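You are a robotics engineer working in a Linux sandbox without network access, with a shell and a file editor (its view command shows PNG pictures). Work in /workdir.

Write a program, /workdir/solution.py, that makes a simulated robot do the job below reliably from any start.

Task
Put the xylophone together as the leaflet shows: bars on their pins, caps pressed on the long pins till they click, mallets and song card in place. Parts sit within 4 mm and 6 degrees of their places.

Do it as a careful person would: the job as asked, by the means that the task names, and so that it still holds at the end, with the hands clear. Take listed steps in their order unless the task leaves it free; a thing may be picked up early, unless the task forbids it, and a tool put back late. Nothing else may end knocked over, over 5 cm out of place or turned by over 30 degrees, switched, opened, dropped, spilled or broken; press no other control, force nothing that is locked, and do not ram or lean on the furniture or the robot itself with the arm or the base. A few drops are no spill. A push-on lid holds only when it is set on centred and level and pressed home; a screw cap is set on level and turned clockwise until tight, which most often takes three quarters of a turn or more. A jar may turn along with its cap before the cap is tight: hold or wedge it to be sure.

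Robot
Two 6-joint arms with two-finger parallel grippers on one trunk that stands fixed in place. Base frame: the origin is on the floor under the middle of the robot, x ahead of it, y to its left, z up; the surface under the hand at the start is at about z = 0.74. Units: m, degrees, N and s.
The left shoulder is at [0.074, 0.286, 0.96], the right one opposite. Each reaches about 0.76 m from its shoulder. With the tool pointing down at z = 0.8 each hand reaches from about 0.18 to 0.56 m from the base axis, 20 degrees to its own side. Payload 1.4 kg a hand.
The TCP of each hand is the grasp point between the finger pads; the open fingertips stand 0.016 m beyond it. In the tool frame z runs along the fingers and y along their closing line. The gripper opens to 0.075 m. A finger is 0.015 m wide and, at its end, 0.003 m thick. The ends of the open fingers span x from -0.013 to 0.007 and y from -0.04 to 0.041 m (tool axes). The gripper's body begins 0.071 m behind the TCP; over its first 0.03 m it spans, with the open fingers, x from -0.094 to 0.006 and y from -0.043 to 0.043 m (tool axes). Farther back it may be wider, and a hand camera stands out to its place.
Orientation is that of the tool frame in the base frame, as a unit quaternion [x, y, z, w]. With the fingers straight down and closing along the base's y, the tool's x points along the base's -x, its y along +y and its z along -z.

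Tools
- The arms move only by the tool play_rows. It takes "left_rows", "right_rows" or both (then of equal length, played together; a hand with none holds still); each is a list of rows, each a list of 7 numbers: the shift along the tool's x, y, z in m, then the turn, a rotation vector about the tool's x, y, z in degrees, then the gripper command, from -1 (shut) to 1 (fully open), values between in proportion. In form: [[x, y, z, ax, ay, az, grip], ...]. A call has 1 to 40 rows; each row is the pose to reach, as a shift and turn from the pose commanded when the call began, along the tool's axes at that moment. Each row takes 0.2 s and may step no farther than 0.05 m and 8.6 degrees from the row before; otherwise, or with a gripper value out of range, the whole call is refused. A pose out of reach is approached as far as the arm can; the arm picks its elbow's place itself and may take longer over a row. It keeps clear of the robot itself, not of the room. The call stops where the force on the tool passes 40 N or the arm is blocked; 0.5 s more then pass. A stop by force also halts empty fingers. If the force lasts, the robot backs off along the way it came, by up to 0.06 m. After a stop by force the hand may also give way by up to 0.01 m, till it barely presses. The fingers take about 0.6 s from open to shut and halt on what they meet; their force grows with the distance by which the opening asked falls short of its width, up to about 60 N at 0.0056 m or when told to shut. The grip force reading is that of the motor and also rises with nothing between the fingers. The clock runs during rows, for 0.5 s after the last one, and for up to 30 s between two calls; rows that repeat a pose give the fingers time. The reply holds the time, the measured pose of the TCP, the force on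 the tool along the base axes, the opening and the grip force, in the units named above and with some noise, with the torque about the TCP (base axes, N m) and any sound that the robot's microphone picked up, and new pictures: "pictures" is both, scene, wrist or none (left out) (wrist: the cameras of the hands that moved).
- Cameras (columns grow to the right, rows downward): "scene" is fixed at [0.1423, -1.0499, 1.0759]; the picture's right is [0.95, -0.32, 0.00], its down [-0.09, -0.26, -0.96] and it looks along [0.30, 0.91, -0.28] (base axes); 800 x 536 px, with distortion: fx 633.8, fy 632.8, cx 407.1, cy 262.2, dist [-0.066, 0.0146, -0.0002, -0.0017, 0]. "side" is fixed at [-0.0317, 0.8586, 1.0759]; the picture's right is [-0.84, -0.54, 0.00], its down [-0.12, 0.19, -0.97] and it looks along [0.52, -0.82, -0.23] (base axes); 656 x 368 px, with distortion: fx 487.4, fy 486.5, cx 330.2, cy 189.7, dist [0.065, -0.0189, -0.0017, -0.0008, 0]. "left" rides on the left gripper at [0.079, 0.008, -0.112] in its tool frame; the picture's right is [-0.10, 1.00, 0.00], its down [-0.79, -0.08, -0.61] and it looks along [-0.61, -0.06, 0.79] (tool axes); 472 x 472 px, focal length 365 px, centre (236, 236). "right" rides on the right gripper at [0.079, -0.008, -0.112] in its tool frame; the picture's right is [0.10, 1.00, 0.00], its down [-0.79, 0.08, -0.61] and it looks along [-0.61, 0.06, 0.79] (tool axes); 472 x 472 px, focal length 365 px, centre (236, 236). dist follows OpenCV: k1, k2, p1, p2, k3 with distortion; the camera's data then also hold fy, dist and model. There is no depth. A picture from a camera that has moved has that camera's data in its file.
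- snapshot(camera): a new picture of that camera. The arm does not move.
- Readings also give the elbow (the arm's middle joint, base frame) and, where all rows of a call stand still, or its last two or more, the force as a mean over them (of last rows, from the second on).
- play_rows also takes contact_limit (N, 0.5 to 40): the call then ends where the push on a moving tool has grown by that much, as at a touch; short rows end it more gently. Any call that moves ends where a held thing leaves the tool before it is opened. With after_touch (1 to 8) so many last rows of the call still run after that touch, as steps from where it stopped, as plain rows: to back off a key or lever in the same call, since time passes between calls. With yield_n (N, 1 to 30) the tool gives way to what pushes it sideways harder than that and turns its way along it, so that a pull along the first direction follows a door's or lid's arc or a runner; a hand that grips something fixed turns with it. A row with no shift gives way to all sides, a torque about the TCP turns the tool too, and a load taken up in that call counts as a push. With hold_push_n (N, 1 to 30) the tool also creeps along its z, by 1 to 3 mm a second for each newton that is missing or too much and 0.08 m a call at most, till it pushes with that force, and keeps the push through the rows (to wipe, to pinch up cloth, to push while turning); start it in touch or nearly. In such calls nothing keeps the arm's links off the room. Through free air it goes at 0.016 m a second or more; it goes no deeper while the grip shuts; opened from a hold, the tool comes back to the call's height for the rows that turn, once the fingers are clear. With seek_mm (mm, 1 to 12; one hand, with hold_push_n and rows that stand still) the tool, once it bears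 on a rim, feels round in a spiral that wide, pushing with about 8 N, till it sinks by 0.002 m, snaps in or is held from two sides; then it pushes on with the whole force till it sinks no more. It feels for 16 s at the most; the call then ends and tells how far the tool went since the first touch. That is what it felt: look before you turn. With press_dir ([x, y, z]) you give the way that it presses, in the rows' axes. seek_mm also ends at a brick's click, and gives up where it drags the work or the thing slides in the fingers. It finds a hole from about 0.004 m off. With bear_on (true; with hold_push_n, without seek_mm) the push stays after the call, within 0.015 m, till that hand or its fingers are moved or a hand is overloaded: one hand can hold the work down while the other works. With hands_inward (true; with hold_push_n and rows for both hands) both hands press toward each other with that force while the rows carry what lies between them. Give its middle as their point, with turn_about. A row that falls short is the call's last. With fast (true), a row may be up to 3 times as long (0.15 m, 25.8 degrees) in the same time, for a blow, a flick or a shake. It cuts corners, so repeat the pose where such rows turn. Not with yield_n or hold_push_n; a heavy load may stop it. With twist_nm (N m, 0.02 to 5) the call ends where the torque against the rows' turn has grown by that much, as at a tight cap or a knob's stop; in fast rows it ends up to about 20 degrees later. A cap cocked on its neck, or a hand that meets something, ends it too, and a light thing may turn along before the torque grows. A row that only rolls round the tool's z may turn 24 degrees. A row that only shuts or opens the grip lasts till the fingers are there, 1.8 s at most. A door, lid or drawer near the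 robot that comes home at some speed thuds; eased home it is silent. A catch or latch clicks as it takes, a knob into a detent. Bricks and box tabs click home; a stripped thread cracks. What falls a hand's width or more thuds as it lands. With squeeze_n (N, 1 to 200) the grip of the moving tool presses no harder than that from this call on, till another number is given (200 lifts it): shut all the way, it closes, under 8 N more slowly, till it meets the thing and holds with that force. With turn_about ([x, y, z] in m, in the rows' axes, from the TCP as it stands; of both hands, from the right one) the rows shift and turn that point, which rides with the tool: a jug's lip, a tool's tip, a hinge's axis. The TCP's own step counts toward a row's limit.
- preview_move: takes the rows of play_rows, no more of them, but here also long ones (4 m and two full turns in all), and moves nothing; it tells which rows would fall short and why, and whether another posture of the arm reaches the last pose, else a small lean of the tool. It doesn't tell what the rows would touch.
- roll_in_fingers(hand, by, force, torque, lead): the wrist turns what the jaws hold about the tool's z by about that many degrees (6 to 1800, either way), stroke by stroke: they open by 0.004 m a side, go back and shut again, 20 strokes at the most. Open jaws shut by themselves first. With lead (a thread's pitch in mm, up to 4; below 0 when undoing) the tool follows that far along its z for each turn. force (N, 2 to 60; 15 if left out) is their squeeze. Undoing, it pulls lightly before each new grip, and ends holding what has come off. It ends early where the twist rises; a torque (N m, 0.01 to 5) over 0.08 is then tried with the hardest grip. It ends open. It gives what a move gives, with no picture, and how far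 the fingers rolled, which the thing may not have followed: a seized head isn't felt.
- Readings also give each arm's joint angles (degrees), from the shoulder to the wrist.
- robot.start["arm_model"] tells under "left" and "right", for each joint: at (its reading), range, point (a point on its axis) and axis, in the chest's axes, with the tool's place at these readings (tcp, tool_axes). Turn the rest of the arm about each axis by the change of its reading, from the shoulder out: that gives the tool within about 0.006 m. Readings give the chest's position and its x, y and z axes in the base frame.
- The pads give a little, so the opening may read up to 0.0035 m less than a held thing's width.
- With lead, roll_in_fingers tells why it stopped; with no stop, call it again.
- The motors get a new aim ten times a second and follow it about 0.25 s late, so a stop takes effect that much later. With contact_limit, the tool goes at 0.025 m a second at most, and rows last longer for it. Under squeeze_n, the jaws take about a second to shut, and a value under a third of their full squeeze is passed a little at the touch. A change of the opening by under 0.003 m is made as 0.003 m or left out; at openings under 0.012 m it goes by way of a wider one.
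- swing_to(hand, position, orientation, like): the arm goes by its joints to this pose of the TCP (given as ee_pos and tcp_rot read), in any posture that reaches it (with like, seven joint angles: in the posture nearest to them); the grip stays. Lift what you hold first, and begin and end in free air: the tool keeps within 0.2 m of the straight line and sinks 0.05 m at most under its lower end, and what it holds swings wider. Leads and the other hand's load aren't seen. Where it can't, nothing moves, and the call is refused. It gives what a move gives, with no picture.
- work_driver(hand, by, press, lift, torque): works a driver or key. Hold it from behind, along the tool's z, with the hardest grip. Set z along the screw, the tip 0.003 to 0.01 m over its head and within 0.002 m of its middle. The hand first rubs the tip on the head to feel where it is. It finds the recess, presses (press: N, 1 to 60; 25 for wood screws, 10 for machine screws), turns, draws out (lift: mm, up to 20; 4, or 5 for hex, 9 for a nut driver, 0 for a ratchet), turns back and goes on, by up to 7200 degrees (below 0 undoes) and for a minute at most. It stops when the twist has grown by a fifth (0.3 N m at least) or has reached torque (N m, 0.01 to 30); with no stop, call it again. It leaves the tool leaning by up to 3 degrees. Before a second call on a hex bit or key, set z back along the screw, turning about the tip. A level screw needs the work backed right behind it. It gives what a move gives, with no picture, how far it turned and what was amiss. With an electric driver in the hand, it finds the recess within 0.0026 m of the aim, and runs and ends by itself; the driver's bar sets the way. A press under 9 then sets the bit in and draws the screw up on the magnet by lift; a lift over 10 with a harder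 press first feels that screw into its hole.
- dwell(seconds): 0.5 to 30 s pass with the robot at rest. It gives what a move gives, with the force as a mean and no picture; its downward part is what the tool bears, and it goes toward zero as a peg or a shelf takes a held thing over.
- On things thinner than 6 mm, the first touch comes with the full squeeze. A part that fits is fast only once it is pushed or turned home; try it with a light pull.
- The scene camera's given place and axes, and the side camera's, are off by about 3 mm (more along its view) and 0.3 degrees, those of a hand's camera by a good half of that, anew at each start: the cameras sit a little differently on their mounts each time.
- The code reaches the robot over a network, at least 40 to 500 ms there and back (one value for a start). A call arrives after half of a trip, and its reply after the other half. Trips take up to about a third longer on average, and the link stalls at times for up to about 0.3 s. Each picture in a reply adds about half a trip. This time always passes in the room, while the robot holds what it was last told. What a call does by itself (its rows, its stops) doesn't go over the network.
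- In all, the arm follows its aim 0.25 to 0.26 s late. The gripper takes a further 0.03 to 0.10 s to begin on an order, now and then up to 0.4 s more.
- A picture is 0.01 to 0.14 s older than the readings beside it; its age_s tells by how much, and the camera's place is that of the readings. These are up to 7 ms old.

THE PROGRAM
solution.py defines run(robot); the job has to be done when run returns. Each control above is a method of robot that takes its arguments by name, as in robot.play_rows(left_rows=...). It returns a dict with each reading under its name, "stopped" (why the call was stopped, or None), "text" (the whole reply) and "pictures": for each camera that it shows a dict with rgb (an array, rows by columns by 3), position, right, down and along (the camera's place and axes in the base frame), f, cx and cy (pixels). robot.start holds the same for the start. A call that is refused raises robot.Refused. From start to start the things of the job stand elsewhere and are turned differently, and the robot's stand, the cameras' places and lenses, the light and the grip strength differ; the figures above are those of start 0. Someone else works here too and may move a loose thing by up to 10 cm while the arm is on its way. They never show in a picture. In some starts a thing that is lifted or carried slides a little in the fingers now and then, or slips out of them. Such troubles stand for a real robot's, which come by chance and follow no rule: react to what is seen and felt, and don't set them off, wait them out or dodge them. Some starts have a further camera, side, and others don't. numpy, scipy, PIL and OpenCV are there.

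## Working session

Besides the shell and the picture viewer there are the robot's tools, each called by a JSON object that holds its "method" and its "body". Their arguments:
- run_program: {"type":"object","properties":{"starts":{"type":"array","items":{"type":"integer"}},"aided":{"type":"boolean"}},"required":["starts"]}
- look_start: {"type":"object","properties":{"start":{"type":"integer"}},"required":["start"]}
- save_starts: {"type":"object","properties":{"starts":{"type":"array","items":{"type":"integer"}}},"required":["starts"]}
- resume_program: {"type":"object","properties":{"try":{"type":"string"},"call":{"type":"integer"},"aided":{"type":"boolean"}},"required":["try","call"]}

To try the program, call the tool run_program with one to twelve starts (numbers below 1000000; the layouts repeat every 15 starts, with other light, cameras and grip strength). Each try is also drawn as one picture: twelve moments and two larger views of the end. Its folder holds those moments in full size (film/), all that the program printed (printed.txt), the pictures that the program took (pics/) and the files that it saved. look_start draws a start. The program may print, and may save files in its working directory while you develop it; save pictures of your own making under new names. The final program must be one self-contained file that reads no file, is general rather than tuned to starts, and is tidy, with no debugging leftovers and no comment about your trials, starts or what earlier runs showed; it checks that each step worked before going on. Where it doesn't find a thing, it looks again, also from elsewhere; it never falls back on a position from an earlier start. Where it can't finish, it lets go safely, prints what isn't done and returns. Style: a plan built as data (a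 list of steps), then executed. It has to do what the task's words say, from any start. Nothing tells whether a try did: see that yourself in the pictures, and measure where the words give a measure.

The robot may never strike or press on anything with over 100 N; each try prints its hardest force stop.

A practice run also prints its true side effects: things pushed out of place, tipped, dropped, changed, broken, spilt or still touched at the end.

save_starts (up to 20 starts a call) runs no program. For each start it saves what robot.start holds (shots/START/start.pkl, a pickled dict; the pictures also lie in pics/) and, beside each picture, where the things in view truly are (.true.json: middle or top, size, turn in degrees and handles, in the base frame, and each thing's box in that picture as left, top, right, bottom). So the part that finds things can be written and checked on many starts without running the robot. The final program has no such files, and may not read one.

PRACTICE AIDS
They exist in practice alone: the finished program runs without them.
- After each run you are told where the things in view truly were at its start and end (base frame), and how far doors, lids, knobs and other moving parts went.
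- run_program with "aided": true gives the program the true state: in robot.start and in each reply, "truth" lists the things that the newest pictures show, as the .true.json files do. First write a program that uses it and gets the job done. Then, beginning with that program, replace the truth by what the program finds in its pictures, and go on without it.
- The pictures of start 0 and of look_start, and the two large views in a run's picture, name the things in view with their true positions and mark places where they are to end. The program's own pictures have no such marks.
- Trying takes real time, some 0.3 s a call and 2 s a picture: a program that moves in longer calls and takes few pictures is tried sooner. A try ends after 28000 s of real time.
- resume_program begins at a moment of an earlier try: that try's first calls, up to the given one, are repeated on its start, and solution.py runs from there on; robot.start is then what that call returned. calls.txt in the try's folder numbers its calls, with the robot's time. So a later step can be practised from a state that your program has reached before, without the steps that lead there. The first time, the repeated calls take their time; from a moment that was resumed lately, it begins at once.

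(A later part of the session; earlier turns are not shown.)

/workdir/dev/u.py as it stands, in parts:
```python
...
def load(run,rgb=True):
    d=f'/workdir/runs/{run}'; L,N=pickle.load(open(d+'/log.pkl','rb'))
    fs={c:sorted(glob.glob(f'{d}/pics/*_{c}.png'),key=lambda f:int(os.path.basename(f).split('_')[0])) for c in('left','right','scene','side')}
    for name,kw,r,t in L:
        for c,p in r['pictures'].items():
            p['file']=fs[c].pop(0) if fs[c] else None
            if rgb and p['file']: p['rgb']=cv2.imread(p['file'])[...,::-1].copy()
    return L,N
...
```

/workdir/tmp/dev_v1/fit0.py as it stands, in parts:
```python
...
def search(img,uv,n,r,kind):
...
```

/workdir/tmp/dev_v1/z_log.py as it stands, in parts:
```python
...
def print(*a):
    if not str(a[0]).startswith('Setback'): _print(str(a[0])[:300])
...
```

```bash
cd /workdir/dev; cat g_skills.py h_run.py y_note.py z_log.py build.sh
```

```text
# ----------------------------------------------------------------------------- the work

# Places of the left hand, as x, y, z, heading and tilt, from which its camera covers its half of the table.
SURVEY = [(0.21, 0.53, 0.97, -5, -5), (0.26, 0.42, 0.95, -5, 20), (0.32, 0.48, 0.96, -70, -5), (0.38, 0.6, 0.98, -70, -20),
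          (0.49, 0.52, 0.93, -10, 20), (0.52, 0.47, 0.95, 30, 20), (0.54, 0.41, 0.94, 5, 20), (0.54, 0.29, 0.94, -20, 20),
          (0.52, 0.18, 0.92, -20, 20), (0.46, 0.16, 0.95, -90, 15), (0.26, 0.25, 0.98, -45, 5), (0.37, 0.1, 1.01, 85, -20),
          (0.21, 0.03, 0.93, 20, 20)]
# How far over its seat a part first meets the frame, and how hard the fingers hold it.
ENTRY = {"bar": LONG_PIN_TOP - FELT_TOP, "cap": LONG_PIN_TOP - CAP_SEAT, "mallet": 0.0097, "card": 0.0137}
SQUEEZE = {"bar": 200, "cap": 45, "mallet": 200, "card": 35, "frame": 200}
# Offsets in mm, along and across the hand's heading, for one try after another at seating a part.
NUDGES = [(0, 0), (0, 0), (1.5, 0), (-1.5, 0), (0, 1.2), (0, -1.2), (3, 0), (-3, 0)]
NEARBY = np.array([0.003, 0.003, 0.0012, 0.004, 0.004, 0.02])
FRAME_NEARBY = np.array([0.002, 0.002, 0.001, 0.003, 0.003, 0.008])
IN_HAND = np.array([0.002, 0.0015, 0.0015, 0.015, 0.03, 0.02])
PAD = np.array([0, 0, 0.012])
mm = lambda T: (vector6(T) * [1e3, 1e3, 1e3, 57.3, 57.3, 57.3]).round(1)
fs = lambda f: f and f'{f.seen}/{f.share:.2f}'


class Worker:
    def __init__(self, robot):
        self.arms = [Arm(robot, hand) for hand in SIDE]
        self.scene = Scene()
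        self.planner = Planner(self.scene, self.arms)
        self.busy = None

    # Getting about and looking

    def use(self, arm):
        """Gets the other arm out of the way."""
        other = self.busy
        if other not in (None, arm):
            self.travel(other, PARK[other.hand])
        self.busy = arm

    def travel(self, arm, T):
        self.use(arm)
        if not arm.in_step:
            arm.swing(arm.q)
        arm.follow(self.planner.route(arm, arm.angles(T)))

    def sweep(self):
        """Pictures of the whole table."""
        looks = []
        self.use(None)
        for arm in self.arms:
            s, self.busy = SIDE[arm.hand], arm
            arm.grip = arm.grip if arm.held else -0.8
            for x, y, z, heading, tilt in SURVEY:
                arm.follow([inverse(arm.hand, pose(tool_rot(s * heading, tilt), (x, s * y, z)))])
                looks.append(arm.look())
            self.use(None)
        return looks

    def look_at(self, arm, point, distances, count):
        """Pictures of a point, from places as unlike as can be."""
        sight = apply(MOUNT[arm.hand], np.outer(distances, unit(np.array([0, -0.3, 1]))))
        poses = np.array([pose(R, point - R @ s) for s in sight for heading in range(-130, 131, 26)
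                          for R in (tool_rot(heading, tilt, lean) for tilt in (-15, 5, 25) for lean in (-20, 0, 20))])
        poses = poses[(self.planner.strain(arm, poses) < 1.6) & (poses[:, 2, 3] > 0.86) & (poses[:, 0, 3] < 0.6)]
        if len(poses):
            poses = poses[gaps(hand_spheres(0.075), poses, self.planner.obstacles(arm.held), 0.04).min(1) > 0.035]
        q, looks = inverse(arm.hand, poses) * (2, 2, 2, 2, 2, 1), []
        chosen = [np.argmin(norm(q - arm.q * (2, 2, 2, 2, 2, 1)))] if len(poses) else []
        while len(chosen) < min(count, len(q)):
            chosen.append(np.argmax(norm(q[:, None] - q[chosen]).min(1)))
        for k in sorted(chosen, key=lambda k: q[k, 5] * np.sign(-arm.q[5])):
            arm.grip = arm.grip if arm.held else -0.8
            self.travel(arm, poses[k])
            looks.append(arm.look())
        return looks

    def find(self, thing):
        """Looks for a thing that is lost: round where it last was, and then everywhere."""
        looks, near = [], thing.last_seen
        for arm in sorted(self.arms, key=lambda arm: norm(PAN_AXIS[arm.hand] - near)) if near is not None else ():
            looks += self.look_at(arm, np.r_[near[:2], TABLE], (0.28, 0.36, 0.44), 3)
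            if looks and self.scene.locate(thing, looks):
                note('found', thing.name, thing.T[:3, 3], round(yaw_of(thing.T)), thing.score)
                return
        if not self.scene.locate(thing, looks + self.sweep()):
            raise Setback(f"the {thing.name} is nowhere to be seen")
        note('found by sweep', thing.name, thing.T[:3, 3], round(yaw_of(thing.T)), thing.score)

    def sight(self, thing, look):
        """Corrects the pose of a thing that the hand is about to touch."""
        fit = fit_thing(look, thing, thing.T, NEARBY, (14, 7, 4, 3), self.scene.in_front(thing), thing.kind != "cap")
        note('sight', thing.name, fs(fit), fit and mm(inv(thing.T) @ fit.T))
        if not fit or fit.share < 0.5:
            thing.lose()
            raise Setback(f"the {thing.name} is not where it was")
        change, thing.T = vector6(inv(thing.T) @ fit.T), fit.T
        if norm(change[:3]) > 0.007 or norm(change[3:]) > 0.09:
            raise Setback(f"the {thing.name} has shifted")

    def sight_held(self, arm, look):
        """Corrects the pose of the thing in the hand."""
        thing, tool, A = arm.held, look.camera @ inv(arm.mount()), adjoint(inv(arm.hold))
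        fit = fit_thing(look, thing, tool @ arm.hold, A @ np.diag(IN_HAND ** 2) @ A.T, (14, 7, 4, 3), (), thing.kind != "cap")
        note('held', thing.name, fs(fit), fit and mm(inv(tool) @ fit.T @ inv(arm.hold) @ pose(p=PAD))[3:], fit and ((inv(tool) @ fit.T - arm.hold)[:3, 3] * 1e3).round(1))
        if fit and fit.share > 0.5 and thing.kind != "card":
            arm.hold = inv(tool) @ fit.T
        thing.T = tool @ arm.hold

    def sight_base(self, base, look, T):
        """The pose, near T, of the frame or the stand as this picture shows it."""
        held = [arm.held for arm in self.arms if arm.held]
        fit = fit_thing(look, base, T, FRAME_NEARBY, (10, 5, 3, 2), self.scene.in_front(base) + held)
        note('base', fs(fit), fit and mm(inv(T) @ fit.T))
        if fit and fit.share < 0.45:
            base.lose()
            raise Setback(f"the {base.name} is not where it was")
        return fit.T if fit else T

    # Handling things

    def grasp(self, move):
        arm, thing = move.arm, move.thing
        note('GRASP', thing.name, arm.hand, thing.T[:3, 3], 'tilt', round(np.degrees(np.arccos(-move.poses[0][2, 2]))), 'cost', round(move.cost, 1), 'to', move.goal[:3, 3])
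        self.use(arm)
        arm.grip = move.openings[0] / 0.0375 - 1
        self.travel(arm, arm.raised(move.poses[0], 0.05))
        self.sight(thing, arm.look())
        thing.T = thing.T @ move.turn
        goal = thing.T @ move.grasp
        arm.glide(shifted(goal, UP * 0.025), rest=0)
        arm.glide(shifted(goal, UP * 0.006), step=0.005)
        arm.poise(goal, PAD, 0.0015)
        arm.lower(arm.landing(goal, PAD)[0][1])
        arm.set_grip(0, squeeze_n=SQUEEZE[thing.kind])
        note('shut', arm.opening, mm(inv(goal) @ arm.T))
        if not arm.grips(thing):
            arm.set_grip(move.openings[0])
            thing.lose()
            raise Setback(f"the fingers missed the {thing.name}")
        arm.held, arm.hold = thing, inv(arm.T) @ thing.T

    def take(self, move):
        self.grasp(move)
        self.sight_held(move.arm, move.arm.look())
        move.arm.rise(0.05)

    def release(self, arm, opening):
        arm.set_grip(0)
        arm.set_grip(opening)
        arm.held = None
        arm.rise(0.05)

    def bring(self, arm, T, height):
        """Holds the thing in the hand this high over the pose T, and looks whether it has slid."""
        before = arm.hold
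        self.travel(arm, arm.raised(T @ inv(arm.hold), height))
        if not arm.grips(arm.held):
            raise Setback(f"the {arm.held.name} slipped out")
        look = arm.look()
        self.sight_held(arm, look)
        slide = vector6(inv(before) @ arm.hold)
        return look, norm(slide[:3]) > 0.008 or norm(slide[3:]) > 0.15

    def put(self, arm, goal, opening):
        """Lays the thing in the hand on the table."""
        thing = arm.held
        self.bring(arm, goal, 0.03)
        arm.glide(shifted(goal, UP * 0.005) @ inv(arm.hold), step=0.006, rest=0)
        arm.glide(goal @ inv(arm.hold), (0, 0, -2.5), step=0.003)
        note('PUT', thing.name, mm(inv(goal) @ arm.T @ arm.hold))
        thing.T = shifted(goal, (arm.T @ arm.hold - goal)[:3, 3] * (1, 1, 0))
        self.release(arm, opening)

    def insert(self, arm, base, seat):
        """Lowers the thing in the hand into its seat on the base. Gives the base's pose as seen there."""
        thing, F = arm.held, levelled(base.T)
        entry = shifted(seat, UP * ENTRY[thing.kind])
        look, slid = self.bring(arm, F @ entry, 0.025)
        if slid and thing.loose:
            raise Setback(f"the {thing.name} has slid in the fingers")
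        F = self.sight_base(base, look, F)
        for along, across in NUDGES:
            arm.glide(shifted(F @ entry, UP * 0.007) @ inv(arm.hold), step=0.005)
            look = arm.look()
            thing.T = arm.T @ arm.hold
            F = self.sight_base(base, look, F)
            heading = unit(-arm.T[:3, 0] * (1, 1, 0))
            aim = shifted(F, 0.001 * (along * heading + across * np.cross(UP, heading)))
            T, point = aim @ entry @ inv(arm.hold), arm.hold[:3, 3]
            arm.poise(T, point, 0.0006, 3.0 if thing.kind == "cap" else 0.5)
            arm.lower(arm.landing(T, point)[0][1] + 0.5, 1)
            lowered = mm(inv(F @ seat) @ arm.T @ arm.hold)
            arm.glide(aim @ seat @ inv(arm.hold), (0, 0, -3), step=0.003, rest=2)
            lack = (inv(F @ seat) @ arm.T @ arm.hold)[2, 3]
            note('TRY', thing.name, (along, across), lowered, mm(inv(F @ seat) @ arm.T @ arm.hold))
            if lack < 0.0055:
                return F
            look = arm.look()
            self.sight_held(arm, look)
            F = self.sight_base(base, look, F)
            if thing.kind == "cap":
                ray = unit(thing.T[:3, 3] - look.camera[:3, 3])
                sink = (F @ entry)[2, 3] - thing.T[2, 3]
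                note('ray', round(sink * 1e3, 1), mm(inv(F @ entry) @ thing.T))
                arm.hold = arm.hold @ inv(thing.T) @ shifted(thing.T, ray * np.clip(sink / ray[2], -0.004, 0.004))
            arm.glide(shifted(arm.T, UP * (ENTRY[thing.kind] + 0.007 - lack)), step=0.004, rest=0)
        raise Setback(f"the {thing.name} does not go into its seat")

    def press_home(self, arm, T):
        """Presses the cap in the hand down, harder and harder, till it clicks."""
        for force in (8, 13, 18, 23, 28, 32):
            heard = arm.glide(T @ inv(arm.hold), (0, 0, -force), step=0.003, rest=2)
            if "snap" in heard or "click" in heard:
                note('SNAP', force, mm(inv(T) @ arm.T @ arm.hold))
                return
        note('NO SNAP', mm(inv(T) @ arm.T @ arm.hold))
        raise Setback(f"the {arm.held.name} does not click")

    def seat(self, move):
        """Puts the thing in the hand into its place on the frame and checks that it sits there."""
        arm, thing, scene = move.arm, move.thing, self.scene
        seat = inv(scene.frame.T) @ move.goal
        F = self.insert(arm, scene.frame, seat)
        if thing.kind == "cap":
            self.press_home(arm, F @ seat)
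        thing.seat = seat
        scene.move_frame(levelled(F))
        self.release(arm, move.openings[1])
        look = arm.look()
        F = self.sight_base(scene.frame, look, F)
        fit = fit_thing(look, thing, F @ seat, NEARBY, (10, 5, 3), (), thing.kind != "cap")
        note('SEATED', thing.name, fs(fit), fit and mm(inv(F @ seat) @ fit.T))

    def draw(self, stroke):
        """Draws a thing nearer with the shut fingertips."""
        arm, thing, before = stroke.arm, stroke.thing, stroke.thing.T
        note('STROKE', thing.name, arm.hand, 'hook' if stroke.hooked else 'press', thing.T[:3, 3], round(yaw_of(thing.T)), '->', stroke.path[-1][:3, 3], round(yaw_of(stroke.path[-1])))
        self.use(arm)
        arm.grip = -1.0
        self.travel(arm, arm.raised(stroke.poses[0], 0.045))
        self.sight(thing, arm.look())
        poses, press = [shifted(T, (thing.T - before)[:3, 3]) for T in stroke.poses], 2.5 if stroke.hooked else 4.5
        arm.glide(shifted(poses[0], UP * 0.02), rest=0)
        arm.glide(shifted(poses[0], UP * 0.004), step=0.004)
        arm.glide(poses[0], (0, 0, -press), step=0.002)
        note('down', mm(inv(poses[0]) @ arm.T), (arm.T - poses[0])[:3, 3]); arm.look()
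        thing.T = stroke.path[-1]
        thing.lose()
        for before, T in zip(poses, poses[1:]):
            arm.glide(T, press * (0.7 * unit((T - before)[:3, 3]) - UP), step=0.005, rest=0)
        note('end', (arm.T - poses[-1])[:3, 3]); arm.look()
        arm.rise(0.05)
        self.find(thing)

    def tow(self, move):
        """Slides the frame over the table."""
        arm, frame = move.arm, move.thing
        self.grasp(move)
        goal = move.goal @ inv(arm.hold)
        pull = 6 * unit((goal - arm.T)[:3, 3] * (1, 1, 0))
        for _ in range(3):
            arm.glide(goal, pull, np.cross((move.goal - goal)[:3, 3], pull) * UP)
            lag = (goal - arm.T)[:3, 3] * (1, 1, 0)
            note('towed', pull, mm(inv(move.goal) @ arm.T @ arm.hold))
            if lag @ unit(pull) < 0.008:
                break
            pull += 150 * lag
        self.scene.move_frame(levelled(arm.T @ arm.hold))
        self.release(arm, move.openings[1])

    def make_way(self, wishes):
        """Makes one move toward one of these wishes, each a thing and its goal."""
        move = next(filter(None, (self.planner.advance(thing, goal) for thing, goal in wishes)), None)
        if move is None:
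            raise Setback(f"there is no way to bring the {wishes[0][0].name} to its place")
        if isinstance(move, Stroke):
            self.draw(move)
        else:
            self.take(move)
            self.put(move.arm, move.goal, move.openings[1])

    def recover(self):
        """After a setback: lifts the hand clear, finds the frame again if need be, and empties the hand."""
        arm, scene = self.busy, self.scene
        if arm and arm.held and (arm.held is scene.frame or not arm.grips(arm.held)):
            arm.held.T = arm.T @ arm.hold
            arm.held.lose()
            arm.held = None
            arm.set_grip(arm.opening + 0.016)
        if arm and arm.T[2, 3] < TABLE + 0.11:
            arm.rise(0.05)
        if scene.frame.T is None and scene.frame.last_seen is not None:
            self.find(scene.frame)
        for arm in self.arms:
            if arm.held is scene.card:
                self.insert(arm, scene.stand, flat(0, 0, 180 * (arm.T[:3, 0] @ scene.stand.T[:3, 0] > 0), 0.006))
                scene.card.T = arm.T @ arm.hold
                self.release(arm, 0.025)
            elif arm.held:
                self.put(arm, *self.planner.set_down(arm))

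    # The steps of the plan

    def survey(self):
        for arm in self.arms[::-1]:
            arm.swing(arm.angles(PARK[arm.hand]))
        looks = self.sweep()
        self.scene.sketch(self.arms, looks)
        if self.scene.frame.T is None:
            raise Setback("the frame is nowhere to be seen")
        for arm in self.arms:
            looks += self.look_at(arm, self.scene.frame.T[:3, 3], (0.27, 0.34, 0.42), 6)
        self.scene.complete(self.arms, looks)
        note('missing', [t.name for t in self.scene.things if t.T is None])

    def settle_frame(self):
        """Clears a way and slides the frame to where the arms reach all its places."""
        scene, planner, frame = self.scene, self.planner, self.scene.frame
        path = planner.best_home()
        note('HOME', frame.T[:3, 3], round(yaw_of(frame.T)), path[-1][:3, 3])
        if len(path) == 1:
            return
        way = np.any([footprint(frame, 0.018, T) for T in path], 0)
        planner.home, planner.reserved = path[-1], way
        try:
            for _ in range(20):
                lying = [t for t in scene.known() if t.loose and (footprint(t) & way & ~footprint(frame, 0.018)).any()]
                if not lying:
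                    break
                self.make_way([(thing, planner.goal_of(thing)) for thing in lying])
        finally:
            planner.home, planner.reserved = None, np.zeros_like(way)
        move = not lying and planner.tow(path[-1])
        if not move:
            raise Setback("there is no way to slide the frame")
        self.tow(move)
        expected = frame.T
        frame.lose()
        self.find(frame)
        note('frame now', mm(inv(expected) @ frame.T), mm(inv(path[-1]) @ frame.T))
        if norm((frame.T - path[-1])[:2, 3]) > 0.03:
            raise Setback("the frame did not come along")

    def install(self, kind, place):
        """Brings a part of this kind to the place with this number."""
        planner = self.planner
        parts = [t for t in self.scene.parts if t.kind == kind and t.seat is None and (kind != "bar" or t.index == place)]
        for _ in range(12):
            if all(t.T is None for t in parts):
                self.find(parts[0])
            wishes = [(t, planner.goal_of(t, place)) for t in parts if t.T is not None]
            moves = [planner.carry(t, goal) for t, goal in wishes if not planner.lying_on(t)]
            if any(moves):
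                move = min(filter(None, moves), key=lambda move: move.cost)
                self.take(move)
                return self.seat(move)
            self.make_way(wishes)
        raise Setback(f"no {kind} comes within reach")


# ----------------------------------------------------------------------------- the plan

PLAN = ([("look over the table", Worker.survey, ()), ("bring the frame within reach", Worker.settle_frame, ())]
        + [(f"put the {colour} bar on its pins", Worker.install, ("bar", i)) for i, colour in enumerate(COLOURS)]
        + [(f"press a cap on the {colour} bar's long pin", Worker.install, ("cap", i)) for i, colour in enumerate(COLOURS)]
        + [(f"lay the {which} mallet in its cradles", Worker.install, ("mallet", i)) for i, which in enumerate(("first", "second"))]
        + [("stand the song card in its slot", Worker.install, ("card", 0))])
TRIES = 6


def carry_out(worker, robot, words, skill, arguments):
    for attempt in range(TRIES + 1):
        try:
            if attempt:
                worker.recover()
            if attempt < TRIES:
                skill(worker, *arguments)
                return True
        except (Setback, robot.Refused) as setback:
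            note('SETBACK', words, setback)
            print(f"Setback: {setback}.")
    return False


def run(robot):
    worker = Worker(robot)
    left = []
    for words, skill, arguments in PLAN:
        if not carry_out(worker, robot, words, skill, arguments):
            left.append(words)
        save_state(worker, words, len(left))
    worker.use(None)
    print("Not done: " + "; ".join(left) + "." if left else "The xylophone is put together.")

LOG, NOTE = [], []
def note(*a):
    a = [str(x) if isinstance(x, Exception) else x for x in a]; NOTE.append((len(LOG) - 1, *a))
    if LOG and a[0] != 'state':
        with open('notes.txt', 'a') as f: f.write(f'{len(LOG) - 1} ' + ' '.join(map(str, a)) + '\n')
np.set_printoptions(precision=4, suppress=True, linewidth=170)
def save_state(w, tag='', *more):
    import pickle, copy
    robot = w.arms[0].robot
    for a in w.arms: a.robot = None
    note('saved', tag, round(max(a.reply.get('clock', 0) for a in w.arms)))
    d = {'arms': [{k: v for k, v in a.__dict__.items() if k not in ('reply', 'held')} | {'held': a.held and a.held.name} for a in w.arms],
         'things': {t.name: (t.T, t.seat, t.lost) for t in w.scene.things}, 'busy': w.busy and w.busy.hand, 'extra': {k: v for k, v in w.__dict__.items() if k not in ('arms', 'scene', 'planner', 'busy')}}
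    pickle.dump(d, open(f'state_{len(LOG) - 1}.pkl', 'wb'))
    for a in w.arms: a.robot = robot
def load_state(w, d):
    robot = w.arms[0].robot; by = {t.name: t for t in w.scene.things}
    for a, v in zip(w.arms, d['arms']):
        a.__dict__.update(v); a.robot = robot; a.held = by.get(v['held'])
        if d['busy'] == a.hand: w.busy = a
    for n, v in d['things'].items(): by[n].T, by[n].seat, by[n].lost = v[0], v[1], v[2] if isinstance(v[2], bool) else v[0] is None
    w.__dict__.update(d['extra'])
def resume(robot, path):
    import pickle
    w = Worker(robot); load_state(w, pickle.load(open('/workdir/runs/' + path + '.pkl', 'rb'))); return w


# ---- development only
import pickle, time
class Logged:
    def __init__(s, robot):
        s.robot, s.start, s.Refused, s.log = robot, robot.start, robot.Refused, LOG
        s.keep('start', {}, robot.start)
    def keep(s, name, kw, r):
        r = dict(r); r['pictures'] = {c: {k: v for k, v in p.items() if k != 'rgb'} for c, p in (r.get('pictures') or {}).items()}
        s.log.append((name, kw, r, time.process_time()))
    def __getattr__(s, name):
        def call(**kw):
            r = getattr(s.robot, name)(**kw); s.keep(name, kw, r); return r
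        return call
_run, _print = run, print
def print(*a):
    if not str(a[0]).startswith('Setback'): _print(str(a[0])[:300])
def run(robot):
    R = Logged(robot)
    try: _run(R)
    except Exception:
        import traceback; note('CRASH', traceback.format_exc()); _print('CRASH', traceback.format_exc()[-400:])
    finally:
        pickle.dump((R.log, NOTE), open('log.pkl', 'wb'))
#!/bin/sh
# usage: build.sh [extra files] ; lib.py = library + note()
cd /workdir/dev; cat $(ls [a-h]_*.py) y_note.py > lib.py; cat lib.py "$@" > ../solution.py
```

```bash
cd /workdir; cat dev/u.py; cat tmp/ed.py; cat tmp/t1.py; cat tmp/t12.py; nproc; free -g
```

```text
import sys; sys.path.insert(0,'/workdir/dev')
import pickle, json, glob, cv2, numpy as np
np.set_printoptions(precision=4,suppress=True,linewidth=170)
def start(s): return pickle.load(open(f'/workdir/shots/{s}/start.pkl','rb'))
def truth(s):
    T={}
    for f in glob.glob(f'/workdir/shots/{s}/pics/*.true.json'):
        for t in json.load(open(f))['things']: T[(t['name'],tuple(t['centre']))]=t
    return list(T.values())
def zoom(im,k): return cv2.resize(im,None,fx=k,fy=k,interpolation=cv2.INTER_CUBIC if k>1 else cv2.INTER_AREA)
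def sheet(ims,n,path='/workdir/tmp/a.png',rgb=True):
    H=max(i.shape[0] for i in ims);W=max(i.shape[1] for i in ims); m=(len(ims)+n-1)//n
    o=np.zeros((m*H,n*W,3),np.uint8)
    for j,i in enumerate(ims):
        if i.ndim==2: i=np.dstack([i]*3)
        o[j//n*H:j//n*H+i.shape[0], j%n*W:j%n*W+i.shape[1]]=i
    cv2.imwrite(path,o[...,::-1] if rgb else o)

import os
def load(run,rgb=True):
    d=f'/workdir/runs/{run}'; L,N=pickle.load(open(d+'/log.pkl','rb'))
    fs={c:sorted(glob.glob(f'{d}/pics/*_{c}.png'),key=lambda f:int(os.path.basename(f).split('_')[0])) for c in('left','right','scene','side')}
    for name,kw,r,t in L:
        for c,p in r['pictures'].items():
            p['file']=fs[c].pop(0) if fs[c] else None
            if rgb and p['file']: p['rgb']=cv2.imread(p['file'])[...,::-1].copy()
    return L,N
RUN=lambda s: f'{5 if s<12 else 6:03d}_start{s}'
def survey(s,run=None):
    import lib
    L,N=load(run or RUN(s)); arms={h:lib.ArmModel(h) for h in lib.SIDE}; looks=[]; prev={}
    for n,k,r,t in L:
        for h,a in arms.items():
            q=np.delete(r[h+'_joint angles'],2)
            a.slack=np.clip(a.slack+(q-prev.get(h,q))/.5,-1,1); prev[h]=q
            if n!='start' and h in r['pictures']: looks.append(lib.Look(a,r['pictures'][h],r[h+'_opening']))
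    return arms,looks
def topdraw(sc,looks,k=2,extra=()):
    import lib
    tot=np.zeros(lib.GRID_SHAPE+(3,)); W=np.full(lib.GRID_SHAPE,1e-3)
    for l in looks:
        r,rgb,w=lib.from_above(l,.008); w=w**3/1e3; tot[r]+=rgb*w[...,None]; W[r]+=w
    o=zoom(np.clip(tot/W[...,None],0,255).astype(np.uint8),k)
    for t in sc.known():
        for b in t.boxes[:1 if t.name=='leaflet' else 99]:
            p=((lib.apply(t.T,b.corners)[:,:2]-lib.GRID_ORIGIN)/lib.CELL+.5)*k-.5
            cv2.polylines(o,[cv2.convexHull(np.round(p*16).astype(np.int32))],True,(0,0,0) if t.kind!='cap' else (255,0,0),1,cv2.LINE_AA,4)
    return np.ascontiguousarray(o.transpose(1,0,2)[::-1,::-1])
def tru(s):
    import lib
    T={}; 
    for t in truth(s):
        c=t['centre']; n=t['name']
        if 'bar' in n: T[lib.COLOURS[round((.15-t['size'][1])/.007)]+' bar']=lib.flat(c[0],c[1],t['yaw']+90)
        elif 'frame' in n: T['frame']=lib.flat(c[0],c[1],t['yaw'])
        else: T.setdefault(n,[]).append(t)
    return T
def show(fits,k=1,im=None):
    import lib
    look=fits[0].look; o=zoom(np.clip(look.rgb,0,255).astype(np.uint8),k) if im is None else im
    for f in fits:
        P,tg,n,e,miss,sw=f.debug; uv=look.pixels(lib.apply(f.in_camera,P))
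        for p,t,m,ee in zip(uv,tg,miss,e):
            c=lambda p:tuple(np.round(((p+.5)*k-.5)*16).astype(int).tolist())
            cv2.circle(o,c(t),14,(0,255,0) if abs(m)<1.3 else (255,0,255),-1,cv2.LINE_AA,4)
            cv2.circle(o,c(p),8,(0,0,255),-1,cv2.LINE_AA,4)
    return o
class Dummy:
    def __init__(s,st=0): s.start=start(st)
def world(s):
    import lib
    E,P,G=pickle.load(open(f'/workdir/tmp/sc{s}.pkl','rb')); sc=lib.Scene(); rb=Dummy(s); arms=[lib.Arm(rb,h) for h in lib.SIDE]
    for a in arms: a.errors,a.balance=E[a.hand]
    for t in sc.things: t.T=P[t.name]; t.lost=t.T is None
    return sc,arms
def pics(run):
    L,N=load(run); return {i:(c,p) for i,(n,k,r,t) in enumerate(L) for c,p in r['pictures'].items() if n!='start'},L,N
def crop(im,c,h,k,label=None):
    im=cv2.copyMakeBorder(im,300,300,300,300,0); x,y=int(round(c[0]))+300,int(round(c[1]))+300
    o=zoom(im[y-h:y+h,x-h:x+h],k).copy()
    if label is not None: cv2.putText(o,str(label),(4,16),0,.55,(255,255,0),1,cv2.LINE_AA)
    return o
def restore(run,call=None):
    import lib
    fs=sorted(glob.glob(f'/workdir/runs/{run}/state_*.pkl'),key=lambda f:int(f.split('_')[-1][:-4]))
    f=[f for f in fs if call is None or int(f.split('_')[-1][:-4])<=call][-1]
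    w=lib.Worker(Dummy(0)); lib.load_state(w,pickle.load(open(f,'rb'))); return w
def looks_of(run,w):
    import lib
    L,N=load(run); out={}
    for i,(n,k,r,t) in enumerate(L):
        for a in w.arms:
            if a.hand+'_ee_pos' in r: a.read(r)
            if n!='start' and a.hand in r['pictures']: out[i]=lib.Look(a,r['pictures'][a.hand],a.opening)
    return out,L,N
def line(o,look,Z,pts,k,col=(0,255,255),closed=False,off=(0,0)):
    import lib
    uv=(look.pixels(lib.apply(Z,pts))-off+.5)*k-.5
    cv2.polylines(o,[np.round(uv*16).astype(np.int32)],closed,col,1,cv2.LINE_AA,4)
def snaps(run):
    d=f'/workdir/runs/{run}'; calls=[int(l.split()[0]) for l in open(d+'/calls.txt') if 'snapshot' in l]
    fs=sorted([f for f in glob.glob(d+'/pics/*.png') if not os.path.basename(f).startswith('000')],key=lambda f:int(os.path.basename(f).split('_')[0]))
    out={}
    for c,f in zip(calls,fs):
        p=json.load(open(f[:-3]+'json')); p['rgb']=cv2.imread(f)[...,::-1].copy(); out[c]=(f.split('_')[-1][:-4],p)
    return out
def label(im,t):
    im=np.ascontiguousarray(np.clip(im,0,255).astype(np.uint8)); cv2.putText(im,str(t),(4,16),0,.55,(255,0,255),2,cv2.LINE_AA); return im
def overlay(look,thing,T,k,o=None,col=(0,255,255)):
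    import lib
    o=zoom(np.clip(look.rgb,0,255).astype(np.uint8),k) if o is None else o
    for ol in thing.outlines+thing.details:
        _,uv,_=lib.project_outline(look,ol,lib.inv(look.camera)@T)
        for p in uv: cv2.circle(o,tuple(np.round(((p+.5)*k-.5)*16).astype(int).tolist()),10,col,-1,cv2.LINE_AA,4)
    return o
def sub(path,a,b,n=1):
    path='/workdir/dev/'+path; s=open(path).read(); assert s.count(a)>=1,(path,a); assert n==0 or s.count(a)==n,(path,a,s.count(a)); open(path,'w').write(s.replace(a,b))
def between(path,a,b,new):
    path='/workdir/dev/'+path; s=open(path).read(); i=s.index(a); j=len(s) if b is None else s.index(b,i); open(path,'w').write(s[:i]+new+s[j:])
import sys,time; sys.path.insert(0,'/workdir/dev')
from u import *; from lib import *
for s in map(int,sys.argv[1:]):
    t0=time.time(); arms,looks=survey(s); A=list(arms.values()); TT=tru(s); sc=Scene(); sc.sketch(A,looks); sc.complete(A,looks)
    ok=[b for b in sc.bars+[sc.frame] if b.T is not None]
    P=np.array([b.T[:2,3] for b in ok]); Q=np.array([TT[b.name][:2,3] for b in ok]); c=lambda X:(X-X.mean(0))@[1,1j]
    G=flat(*Q.mean(0),np.degrees(np.angle((c(Q)*c(P).conj()).sum())),0)@flat(*-P.mean(0),0,0)
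    e=np.array([np.r_[(G@b.T-TT[b.name])[:2,3]*1000,wrap(yaw_of(G@b.T)-yaw_of(TT[b.name]),180)] for b in ok])
    def near(name,things,off):
        X=[apply(G@t.T,off) for t in things if t.T is not None]
        return [round(min([norm(x-t['centre']) for x in X]+[9])*1e3,1) for t in TT[name]]
    print(s,round(time.time()-t0),'gauge',(G[:2,3]*1e3).round(),round(yaw_of(G),1),'bars',abs(e).max(0).round(1),'caps',np.array(near('pin cap',sc.caps,(0,0,.007))),'mal',np.array(near('xylophone mallet',sc.mallets,(-.0665,0,0))),'card',near('song card',[sc.card],(0,0,.035))[0],'missing',[t.name for t in sc.things if t.T is None])
    print('    ',' '.join(f'{t.name[:3]}:{t.score[0]}/{t.score[1]}' for t in sc.things if getattr(t,'score',None) and t.kind!='bar'))
    cv2.imwrite(f'/workdir/tmp/top{s}.png',topdraw(sc,looks)[...,::-1])
    pickle.dump(({h:(a.errors,a.balance) for h,a in arms.items()},{t.name:t.T for t in sc.things},G),open(f'/workdir/tmp/sc{s}.pkl','wb'))
import sys,time; sys.path.insert(0,'/workdir/dev')
from u import *; from lib import *
def do(m,log):
    t=m.thing
    if isinstance(m,Stroke):
        R=m.poses[0]; log.append(f"{'HOOK' if m.hooked else 'PRESS'}({t.name} n{len(m.path)} tilt{np.degrees(np.arccos(-R[2,2])):.0f} {m.arm.hand[0]})"); t.T=m.path[-1]
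    else:
        log.append(f"relay({t.name} {m.arm.hand[0]} {m.cost:.1f})"); t.T=m.goal
for s in map(int,sys.argv[1:]):
    t0=time.time(); sc,arms=world(s); pl=Planner(sc,arms); log=[]
    path=pl.best_home(); log.append(f'home {sc.frame.T[:2,3].round(2)}->{path[-1][:2,3].round(2)} ({time.time()-t0:.0f}s)')
    if len(path)>1:
        pl.home=path[-1]; pl.reserved=np.any([footprint(sc.frame,0.018,T) for T in path],0)
        for _ in range(20):
            way=[t for t in sc.known() if t.loose and (footprint(t)&pl.reserved&~footprint(sc.frame,0.018)).any()]
            if not way: break
            m=next(filter(None,(pl.advance(t,pl.goal_of(t)) for t in way)),None)
            if not m: log.append('STUCK '+way[0].name); break
            do(m,log)
        m=pl.tow(pl.home); log.append(f'tow {m.arm.hand} {m.grasp[:2,3].round(2)} {m.cost:.1f}'); sc.frame.T=pl.home; pl.home=None; pl.reserved[:]=False
    for things,place in [([b],b.index) for b in sc.bars]+[(sc.caps,i) for i in range(8)]+[(sc.mallets,i) for i in range(2)]+[([sc.card],0)]:
        for _ in range(10):
            free=[t for t in things if t.seat is None]
            ms=[m for m in (pl.carry(t,pl.goal_of(t,place),pl.grasps[t].fine_cost) for t in free if not pl.lying_on(t)) if m]
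            if ms:
                m=min(ms,key=lambda m:m.cost); m.thing.T=m.goal; m.thing.seat=inv(sc.frame.T)@m.goal
                log.append(f'{m.thing.name.split()[0][:4]}{place}:{m.arm.hand[0]}{m.cost:.1f}/{np.degrees(np.arccos(-(m.goal@m.grasp)[2,2])):.0f}'); break
            m=next(filter(None,(pl.advance(t,pl.goal_of(t,place)) for t in free)),None)
            if not m: log.append('STUCK '+free[0].name); break
            do(m,log)
        else: log.append('LOOP')
    print(s,f'[{time.time()-t0:.0f}s]',' '.join(log),flush=True)
2
               total        used        free      shared  buff/cache   available
Mem:               3           0           3           0           0           3
Swap:              0           0           0
```

```bash
cd /workdir; cat > tmp/q.py <<'E'
import pickle,re,collections
for run in ('010_start41','010_start15','010_start17','010_start24'):
    log,N=pickle.load(open(f'runs/{run}/log.pkl','rb'))
    c=collections.Counter()
    for i,(n,kw,r,t) in enumerate(log):
        tx=r.get('text','')
        if 'out of reach' in tx or r.get('stopped'):
            print(run,i,n,len(kw.get('left_rows',kw.get('right_rows',[]))),r.get('stopped'),'|',tx[:330].replace('\n',' // '))
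        if r.get('heard'): c[str(r['heard'])]+=1
    print(run,len(log),c, log[-1][2].get('clock'), log[-1][3]-log[0][3])
print(log[5][2]['text'])
print(log[5][2].keys())
E
python3 tmp/q.py
```

```text
Traceback (most recent call last):
  File "/workdir/tmp/q.py", line 3, in <module>
    log,N=pickle.load(open(f'runs/{run}/log.pkl','rb'))
          ~~~~~~~~~~~^^^^^^^^^^^^^^^^^^^^^^^^^^^^^^^^^^
EOFError: Ran out of input
```

```bash
cd /workdir; ls -la runs/010_start*/log.pkl; sed -i "s/('010_start41','010_start15','010_start17','010_start24')/('010_start15','010_start17','010_start24')/" tmp/q.py; python3 tmp/q.py; grep -n "out of reach" runs/010_start41/*.txt | head -5 | cut -c1-600
```

```text
-rw-r--r-- 1 agent agent 1340256 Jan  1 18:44 runs/010_start15/log.pkl
-rw-r--r-- 1 agent agent 3548140 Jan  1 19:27 runs/010_start17/log.pkl
-rw-r--r-- 1 agent agent 1709002 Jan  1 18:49 runs/010_start24/log.pkl
-rw-r--r-- 1 agent agent 1641763 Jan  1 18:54 runs/010_start41/log.pkl
010_start15 680 Counter({'snap': 8}) 1273.8 49.346085185999996Traceback (most recent call last):
  File "/workdir/tmp/q.py", line 3, in <module>
    log,N=pickle.load(open(f'runs/{run}/log.pkl','rb'))
          ~~~~~~~~~~~^^^^^^^^^^^^^^^^^^^^^^^^^^^^^^^^^^
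EOFError: Ran out of input
```

```bash
cd /workdir; cat > tmp/q.py <<'E'
import pickle,re,collections
log,N=pickle.load(open(f'runs/010_start15/log.pkl','rb'))
print(log[5][2]['text'])
print(log[5][2].keys())
E
python3 tmp/q.py; ls runs/010_start41 | head -20; grep -c . runs/010_start41/calls.txt; sed -n 1,5p runs/010_start41/calls.txt | cut -c1-400; grep -n "short\|reach" runs/010_start41/calls.txt | head -5 | cut -c1-500; grep -rn "out of reach" runs/01[1-9]*/notes.txt runs/01[1-9]*/printed.txt | head -3 | cut -c1-700; ls runs
```

```text
clock: 9.0
left_ee_pos: [0.2595, 0.4209, 0.9519]
left_tcp_rot: [0.041, 0.984, -0.006, 0.173]
left_ft_force: [1.2, 3.3, 2.4]
left_ft_torque: [0.0, 0.07, -0.05]
left_opening: 0.0078
left_grip_force: 0.1
left_joint angles: [-33.5, -15.6, 0.0, 123.9, 55.8, 77.9, -36.6]
left_elbow: [0.0168, 0.2721, 1.2138]
right_ee_pos: [0.2709, -0.4502, 0.9759]
right_tcp_rot: [0.262, 0.965, -0.001, -0.01]
right_ft_force: [1.4, -0.4, -1.1]
right_ft_torque: [-0.05, -0.01, -0.05]
right_opening: 0.0749
right_grip_force: 0.0
right_joint angles: [-34.5, 7.6, 0.0, 97.6, 75.8, 90.5, -4.0]
right_elbow: [0.105, -0.3313, 1.222]
left joints allow a turn about the tool's z of: [80.0, -170.0]
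chest position: [-0.0, -0.0001, 0.9601]
chest axes: [[1.0, 0.0, 0.0], [0.0, 1.0, 0.0], [0.0, 0.0, 1.0]]
dict_keys(['stopped', 'text', 'clock', 'left_ee_pos', 'left_tcp_rot', 'left_ft_force', 'left_ft_torque', 'left_opening', 'left_grip_force', 'left_joint angles', 'left_elbow', 'right_ee_pos', 'right_tcp_rot', 'right_ft_force', 'right_ft_torque', 'right_opening', 'right_grip_force', 'right_joint angles', 'right_elbow', "left joints allow a turn about the tool's z of", 'chest position', 'chest axes', 'pictures'])
calls.txt
film
film.png
log.pkl
pics
printed.txt
solution.py
state_107.pkl
state_205.pkl
state_248.pkl
state_307.pkl
state_338.pkl
state_364.pkl
state_391.pkl
state_421.pkl
state_502.pkl
state_531.pkl
state_562.pkl
state_595.pkl
state_707.pkl
852
1 1.5 s swing_to
2 2.4 s swing_to
3 5.2 s play_rows
4 5.3 s snapshot
5 7.4 s play_rows
002_start14
003_start14
003_start9
004_start14
004_start5
004_start7
005_start0
005_start1
005_start10
005_start11
005_start2
005_start3
005_start4
005_start5
005_start6
005_start7
005_start8
005_start9
006_start12
006_start13
006_start14
007_start11
007_start26
008_start11
008_start26
009_start11
010_start15
010_start17
010_start24
010_start41
011_start0grep: runs/01[1-9]*/notes.txt: No such file or directory
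```

```bash
cd /workdir; ls runs/011_start0; cut -c1-400 runs/011_start0/printed.txt | head -30; cat dev/exp8.py
```

```text
calls.txt
film
film.png
out.txt
pics
printed.txt
solution.py

def run(robot):
    arm = Arm(robot, 'right'); left = Arm(robot, 'left')
    left.swing(left.angles(PARK['left']))
    arm.grip = -1.0
    q = np.array([71, 40, 83, 44, 85, -23.0]); T0 = forward('right', q)
    arm.swing(inverse('right', shifted(T0, UP * 0.16)))
    arm.play([arm.aim] * 3)
    out = open('out.txt', 'w')
    start = forward('right', arm.aim)
    for dx in (-0.03, -0.015, 0, 0.015, 0.03):
        for turn in (0, -30, -60):
            rows = []
            for z in np.arange(0.95, 0.74, -0.01):
                T = pose(rz(turn) @ T0[:3, :3], (T0[0, 3] + dx, T0[1, 3], z)); m = vector6(inv(start) @ T)
                rows.append([*m[:3].tolist(), *np.degrees(m[3:]).tolist(), -1.0])
            r = robot.preview_move(right_rows=rows)
            out.write(f'{dx} {turn} ' + r['text'][:600] + '\n')
    out.write(str({k: str(v)[:100] for k, v in r.items()}) + '\n')
    for z in (0.9, 0.87, 0.85, 0.83, 0.815, 0.8, 0.79):
        t = arm.reply['clock']
        arm.play([inverse('right', pose(T0[:3, :3], (T0[0, 3] - 0.02, T0[1, 3], z)))] * 4)
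        txt = arm.reply['text']
        out.write(f'Z {z} dt {arm.reply["clock"] - t} {arm.reply["right_ee_pos"]} {arm.reply["stopped"]} keys {[k for k in arm.reply if not k.startswith(("left", "right"))]} ' + txt[txt.index('right_elbow'):] + '\n')
    out.close()
```

```bash
cd /workdir; grep -n "^Z\|approached" runs/011_start0/out.txt | cut -c1-520 | tail -14
```

```text
17:Z 0.9 dt 3.0999999999999996 [0.1874, 0.1154, 0.8923] None keys ['stopped', 'text', 'clock', 'chest position', 'chest axes', 'pictures'] right_elbow: [0.1109, -0.13, 1.1721]
21:Z 0.87 dt 1.2999999999999998 [0.1873, 0.1174, 0.8713] None keys ['stopped', 'text', 'clock', 'chest position', 'chest axes', 'pictures'] right_elbow: [0.1109, -0.13, 1.1721]
25:Z 0.85 dt 1.4000000000000004 [0.1876, 0.1197, 0.8599] None keys ['stopped', 'text', 'clock', 'chest position', 'chest axes', 'pictures'] right_elbow: [0.1109, -0.13, 1.1721]
29:Z 0.83 dt 1.3000000000000007 [0.1883, 0.1205, 0.8406] None keys ['stopped', 'text', 'clock', 'chest position', 'chest axes', 'pictures'] right_elbow: [0.1121, -0.125, 1.1681]
33:Z 0.815 dt 1.3999999999999986 [0.1882, 0.1205, 0.8264] None keys ['stopped', 'text', 'clock', 'chest position', 'chest axes', 'pictures'] right_elbow: [0.1131, -0.1212, 1.165]
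37:Z 0.8 dt 1.4000000000000004 [0.188, 0.1208, 0.8112] None keys ['stopped', 'text', 'clock', 'chest position', 'chest axes', 'pictures'] right_elbow: [0.1148, -0.1161, 1.1609]
41:Z 0.79 dt 0.7000000000000011 [0.188, 0.1208, 0.8111] None keys ['stopped', 'text', 'clock', 'chest position', 'chest axes', 'pictures'] right_elbow: [0.1148, -0.1161, 1.1609]
42:right hand out of reach, approached as far as the arm can: row 1 (row 1: the arm would meet the robot's body; short by 0.01 m and 0.0 degrees)
```

```bash
cd /workdir; cat > tmp/q.py <<'E'
import re,collections,glob,numpy as np
D=collections.defaultdict(list)
for f in glob.glob('runs/010*/notes.txt'):
    for l in open(f):
        w=l.split()
        if len(w)>2 and w[1] in('held','sight','base','SEATED'):
            k='bar' if ' bar' in l else 'cap' if 'cap' in l else 'mallet' if 'mallet' in l else 'card' if 'card' in l else 'frame'
            m=re.search(r'(\d+)/(\d\.\d\d)',l); D[w[1],k].append((int(m[1]),float(m[2])) if m else (0,0))
for k,v in sorted(D.items()):
    v=np.array(v); print(k,len(v),'seen',np.percentile(v[:,0],[0,10,50]),'share',np.sort(v[:,1])[:8],np.median(v[:,1]))
E
python3 tmp/q.py; grep -h "SNAP\|TRY cap" runs/010_start15/notes.txt | head -24
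```

```text
('SEATED', 'bar') 8 seen [76.  78.8 84.5] share [0.82 0.87 0.98 0.99 1.   1.   1.   1.  ] 0.995
('SEATED', 'cap') 8 seen [38. 38. 40.] share [0.86 0.86 0.86 0.91 0.91 0.91 0.95 0.98] 0.91
('SEATED', 'card') 1 seen [76. 76. 76.] share [0.67] 0.67
('SEATED', 'mallet') 2 seen [0. 0. 0.] share [0 0] 0.0
('base', 'frame') 57 seen [17.  24.6 57. ] share [0.62 0.66 0.67 0.71 0.73 0.73 0.74 0.75] 0.84
('held', 'bar') 20 seen [38.  46.7 49.5] share [0.86 0.95 0.95 0.96 0.98 0.98 0.98 1.  ] 1.0
('held', 'cap') 20 seen [28. 32. 35.] share [0.64 0.73 0.73 0.75 0.75 0.75 0.75 0.77] 0.8
('held', 'card') 2 seen [14.  14.9 18.5] share [0.38 0.62] 0.5
('held', 'mallet') 8 seen [ 0.  0. 18.] share [0.   0.   0.47 0.5  0.73 1.   1.   1.  ] 0.615
('sight', 'bar') 10 seen [81.  87.3 90.5] share [1. 1. 1. 1. 1. 1. 1. 1.] 1.0
('sight', 'cap') 10 seen [38.  38.9 40.5] share [0.86 0.89 0.91 0.91 0.91 0.93 0.93 0.95] 0.92
('sight', 'card') 1 seen [106. 106. 106.] share [0.93] 0.93
('sight', 'frame') 1 seen [229. 229. 229.] share [0.8] 0.8
('sight', 'mallet') 4 seen [59.  59.  60.5] share [0.9  0.95 1.   1.  ] 0.975
411 TRY cap 7 (0, 0) [-1.4  0.7  5.5 -0.   0.8  0.2] [-0.6  0.4  0.1 -0.1  0.1  0. ]
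415 SNAP 23 [-1.3  0.2 -2.4 -0.   0.3  0.1]
436 TRY cap 5 (0, 0) [-1.1  1.7  5.2  0.3  1.3  0.1] [-0.1  0.4  0.9  0.1  0.4  0. ]
438 SNAP 13 [-0.6  0.4 -1.4  0.   0.1 -0.1]
461 TRY cap 3 (0, 0) [-0.2  1.5  6.   0.7  0.7  0.3] [ 0.2  0.6  0.2  0.  -0.   0.2]
465 SNAP 23 [-1.7  1.4 -3.1  0.3  0.4  0.1]
489 TRY cap 8 (0, 0) [-0.7 -0.7  4.  -0.2  0.5 -0.5] [-0.7 -0.2  1.7 -0.1  0.4 -0.2]
493 SNAP 23 [-1.5 -0.6 -3.6 -0.2  0.4 -0.1]
516 TRY cap 4 (0, 0) [-0.2 -1.1  5.1 -0.6  1.  -0.3] [-0.7 -0.8  0.9  0.   0.1 -0.1]
520 SNAP 23 [-2.  -1.3 -3.2 -0.3  0.5 -0.1]
544 TRY cap 6 (0, 0) [-1.3 -1.4  4.1 -0.8  1.1 -0.1] [-1.1 -1.2  1.5 -0.3  0.4 -0.1]
547 SNAP 18 [-1.9 -1.6 -2.  -0.5  0.5 -0. ]
571 TRY cap 1 (0, 0) [-0.5 -1.1  3.7 -0.9  1.  -0.2] [-0.8 -1.3  0.9 -0.3  0.2 -0.1]
574 SNAP 18 [-2.6 -1.5 -2.4 -0.4  0.5 -0. ]
598 TRY cap 2 (0, 0) [-0.9 -0.3  5.2 -0.3  1.   0. ] [ 0.2 -0.7 -0.1 -0.1  0.4 -0.1]
601 SNAP 18 [-3.6 -0.8 -3.3 -0.1  0.7  0. ]
```

```bash
cd /workdir; for r in 15 17 24 41; do echo $r; ls -l runs/010_start$r | awk '{print $5,$9}' | tr '\n' ';' ; echo; done; tail -5 runs/010_start41/printed.txt | cut -c1-300
```

```text
15
 ;14767 calls.txt;4096 film;1358536 film.png;1340256 log.pkl;15939 notes.txt;12288 pics;31 printed.txt;98827 solution.py;5855 state_189.pkl;6014 state_209.pkl;6173 state_238.pkl;6332 state_262.pkl;6491 state_283.pkl;6650 state_304.pkl;6809 state_343.pkl;6968 state_368.pkl;7127 state_394.pkl;7286 state_419.pkl;7445 state_442.pkl;7604 state_469.pkl;7763 state_497.pkl;7922 state_524.pkl;8081 state_551.pkl;8240 state_578.pkl;8399 state_605.pkl;8558 state_628.pkl;8717 state_656.pkl;8876 state_678.pkl;5484 state_85.pkl;
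17
 ;41034 calls.txt;4096 film;1361300 film.png;3548140 log.pkl;20480 pics;1146 printed.txt;98827 solution.py;6120 state_1371.pkl;5696 state_138.pkl;6279 state_1393.pkl;6438 state_1415.pkl;6597 state_1438.pkl;6756 state_1461.pkl;6915 state_1488.pkl;7074 state_1516.pkl;7233 state_1552.pkl;7392 state_1584.pkl;7551 state_1615.pkl;7710 state_1647.pkl;7869 state_1685.pkl;8028 state_1709.pkl;8187 state_1732.pkl;8346 state_1760.pkl;8505 state_1791.pkl;5908 state_197.pkl;5982 state_276.pkl;6120 state_296.pkl;5484 state_85.pkl;
24
 ;19556 calls.txt;4096 film;1376347 film.png;1709002 log.pkl;20480 pics;576 printed.txt;98827 solution.py;5696 state_138.pkl;5855 state_169.pkl;6173 state_232.pkl;6332 state_257.pkl;6491 state_279.pkl;6703 state_408.pkl;6862 state_448.pkl;7021 state_517.pkl;7180 state_539.pkl;7339 state_569.pkl;7498 state_595.pkl;7657 state_623.pkl;7816 state_653.pkl;7975 state_680.pkl;8134 state_704.pkl;8293 state_744.pkl;8505 state_815.pkl;8664 state_840.pkl;5484 state_85.pkl;8823 state_865.pkl;8982 state_889.pkl;
41
 ;18666 calls.txt;4096 film;1340783 film.png;1641763 log.pkl;20480 pics;2412 printed.txt;98827 solution.py;5802 state_107.pkl;5876 state_205.pkl;6088 state_248.pkl;6226 state_307.pkl;6385 state_338.pkl;6544 state_364.pkl;6703 state_391.pkl;6862 state_421.pkl;6936 state_502.pkl;7074 state_531.pkl;7233 state_562.pkl;7392 state_595.pkl;7445 state_707.pkl;7551 state_761.pkl;7869 state_810.pkl;5484 state_85.pkl;8028 state_851.pkl;
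  File "solution.py", line 1930, in run
    pickle.dump((R.log, NOTE), open('log.pkl', 'wb'))
    ~~~~~~~~~~~^^^^^^^^^^^^^^^^^^^^^^^^^^^^^^^^^^^^^^
_pickle.PicklingError: Can't pickle <class '<run_path>.Setback'>: import of module '<run_path>' failed
```

```bash
cd /workdir; grep -n "notes.txt" runs/010_start15/solution.py; ls -la --time-style=full-iso runs/010_start15/notes.txt runs/010_start15/log.pkl
```

```text
1931:        open('notes.txt', 'w').write('\n'.join(f'{n[0]} ' + ' '.join(map(str, n[1:])) for n in NOTE if n[1] != 'state'))
-rw-r--r-- 1 agent agent 1340256 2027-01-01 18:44:00.614109290 +0000 runs/010_start15/log.pkl
-rw-r--r-- 1 agent agent   15939 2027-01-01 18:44:00.626109290 +0000 runs/010_start15/notes.txt
```

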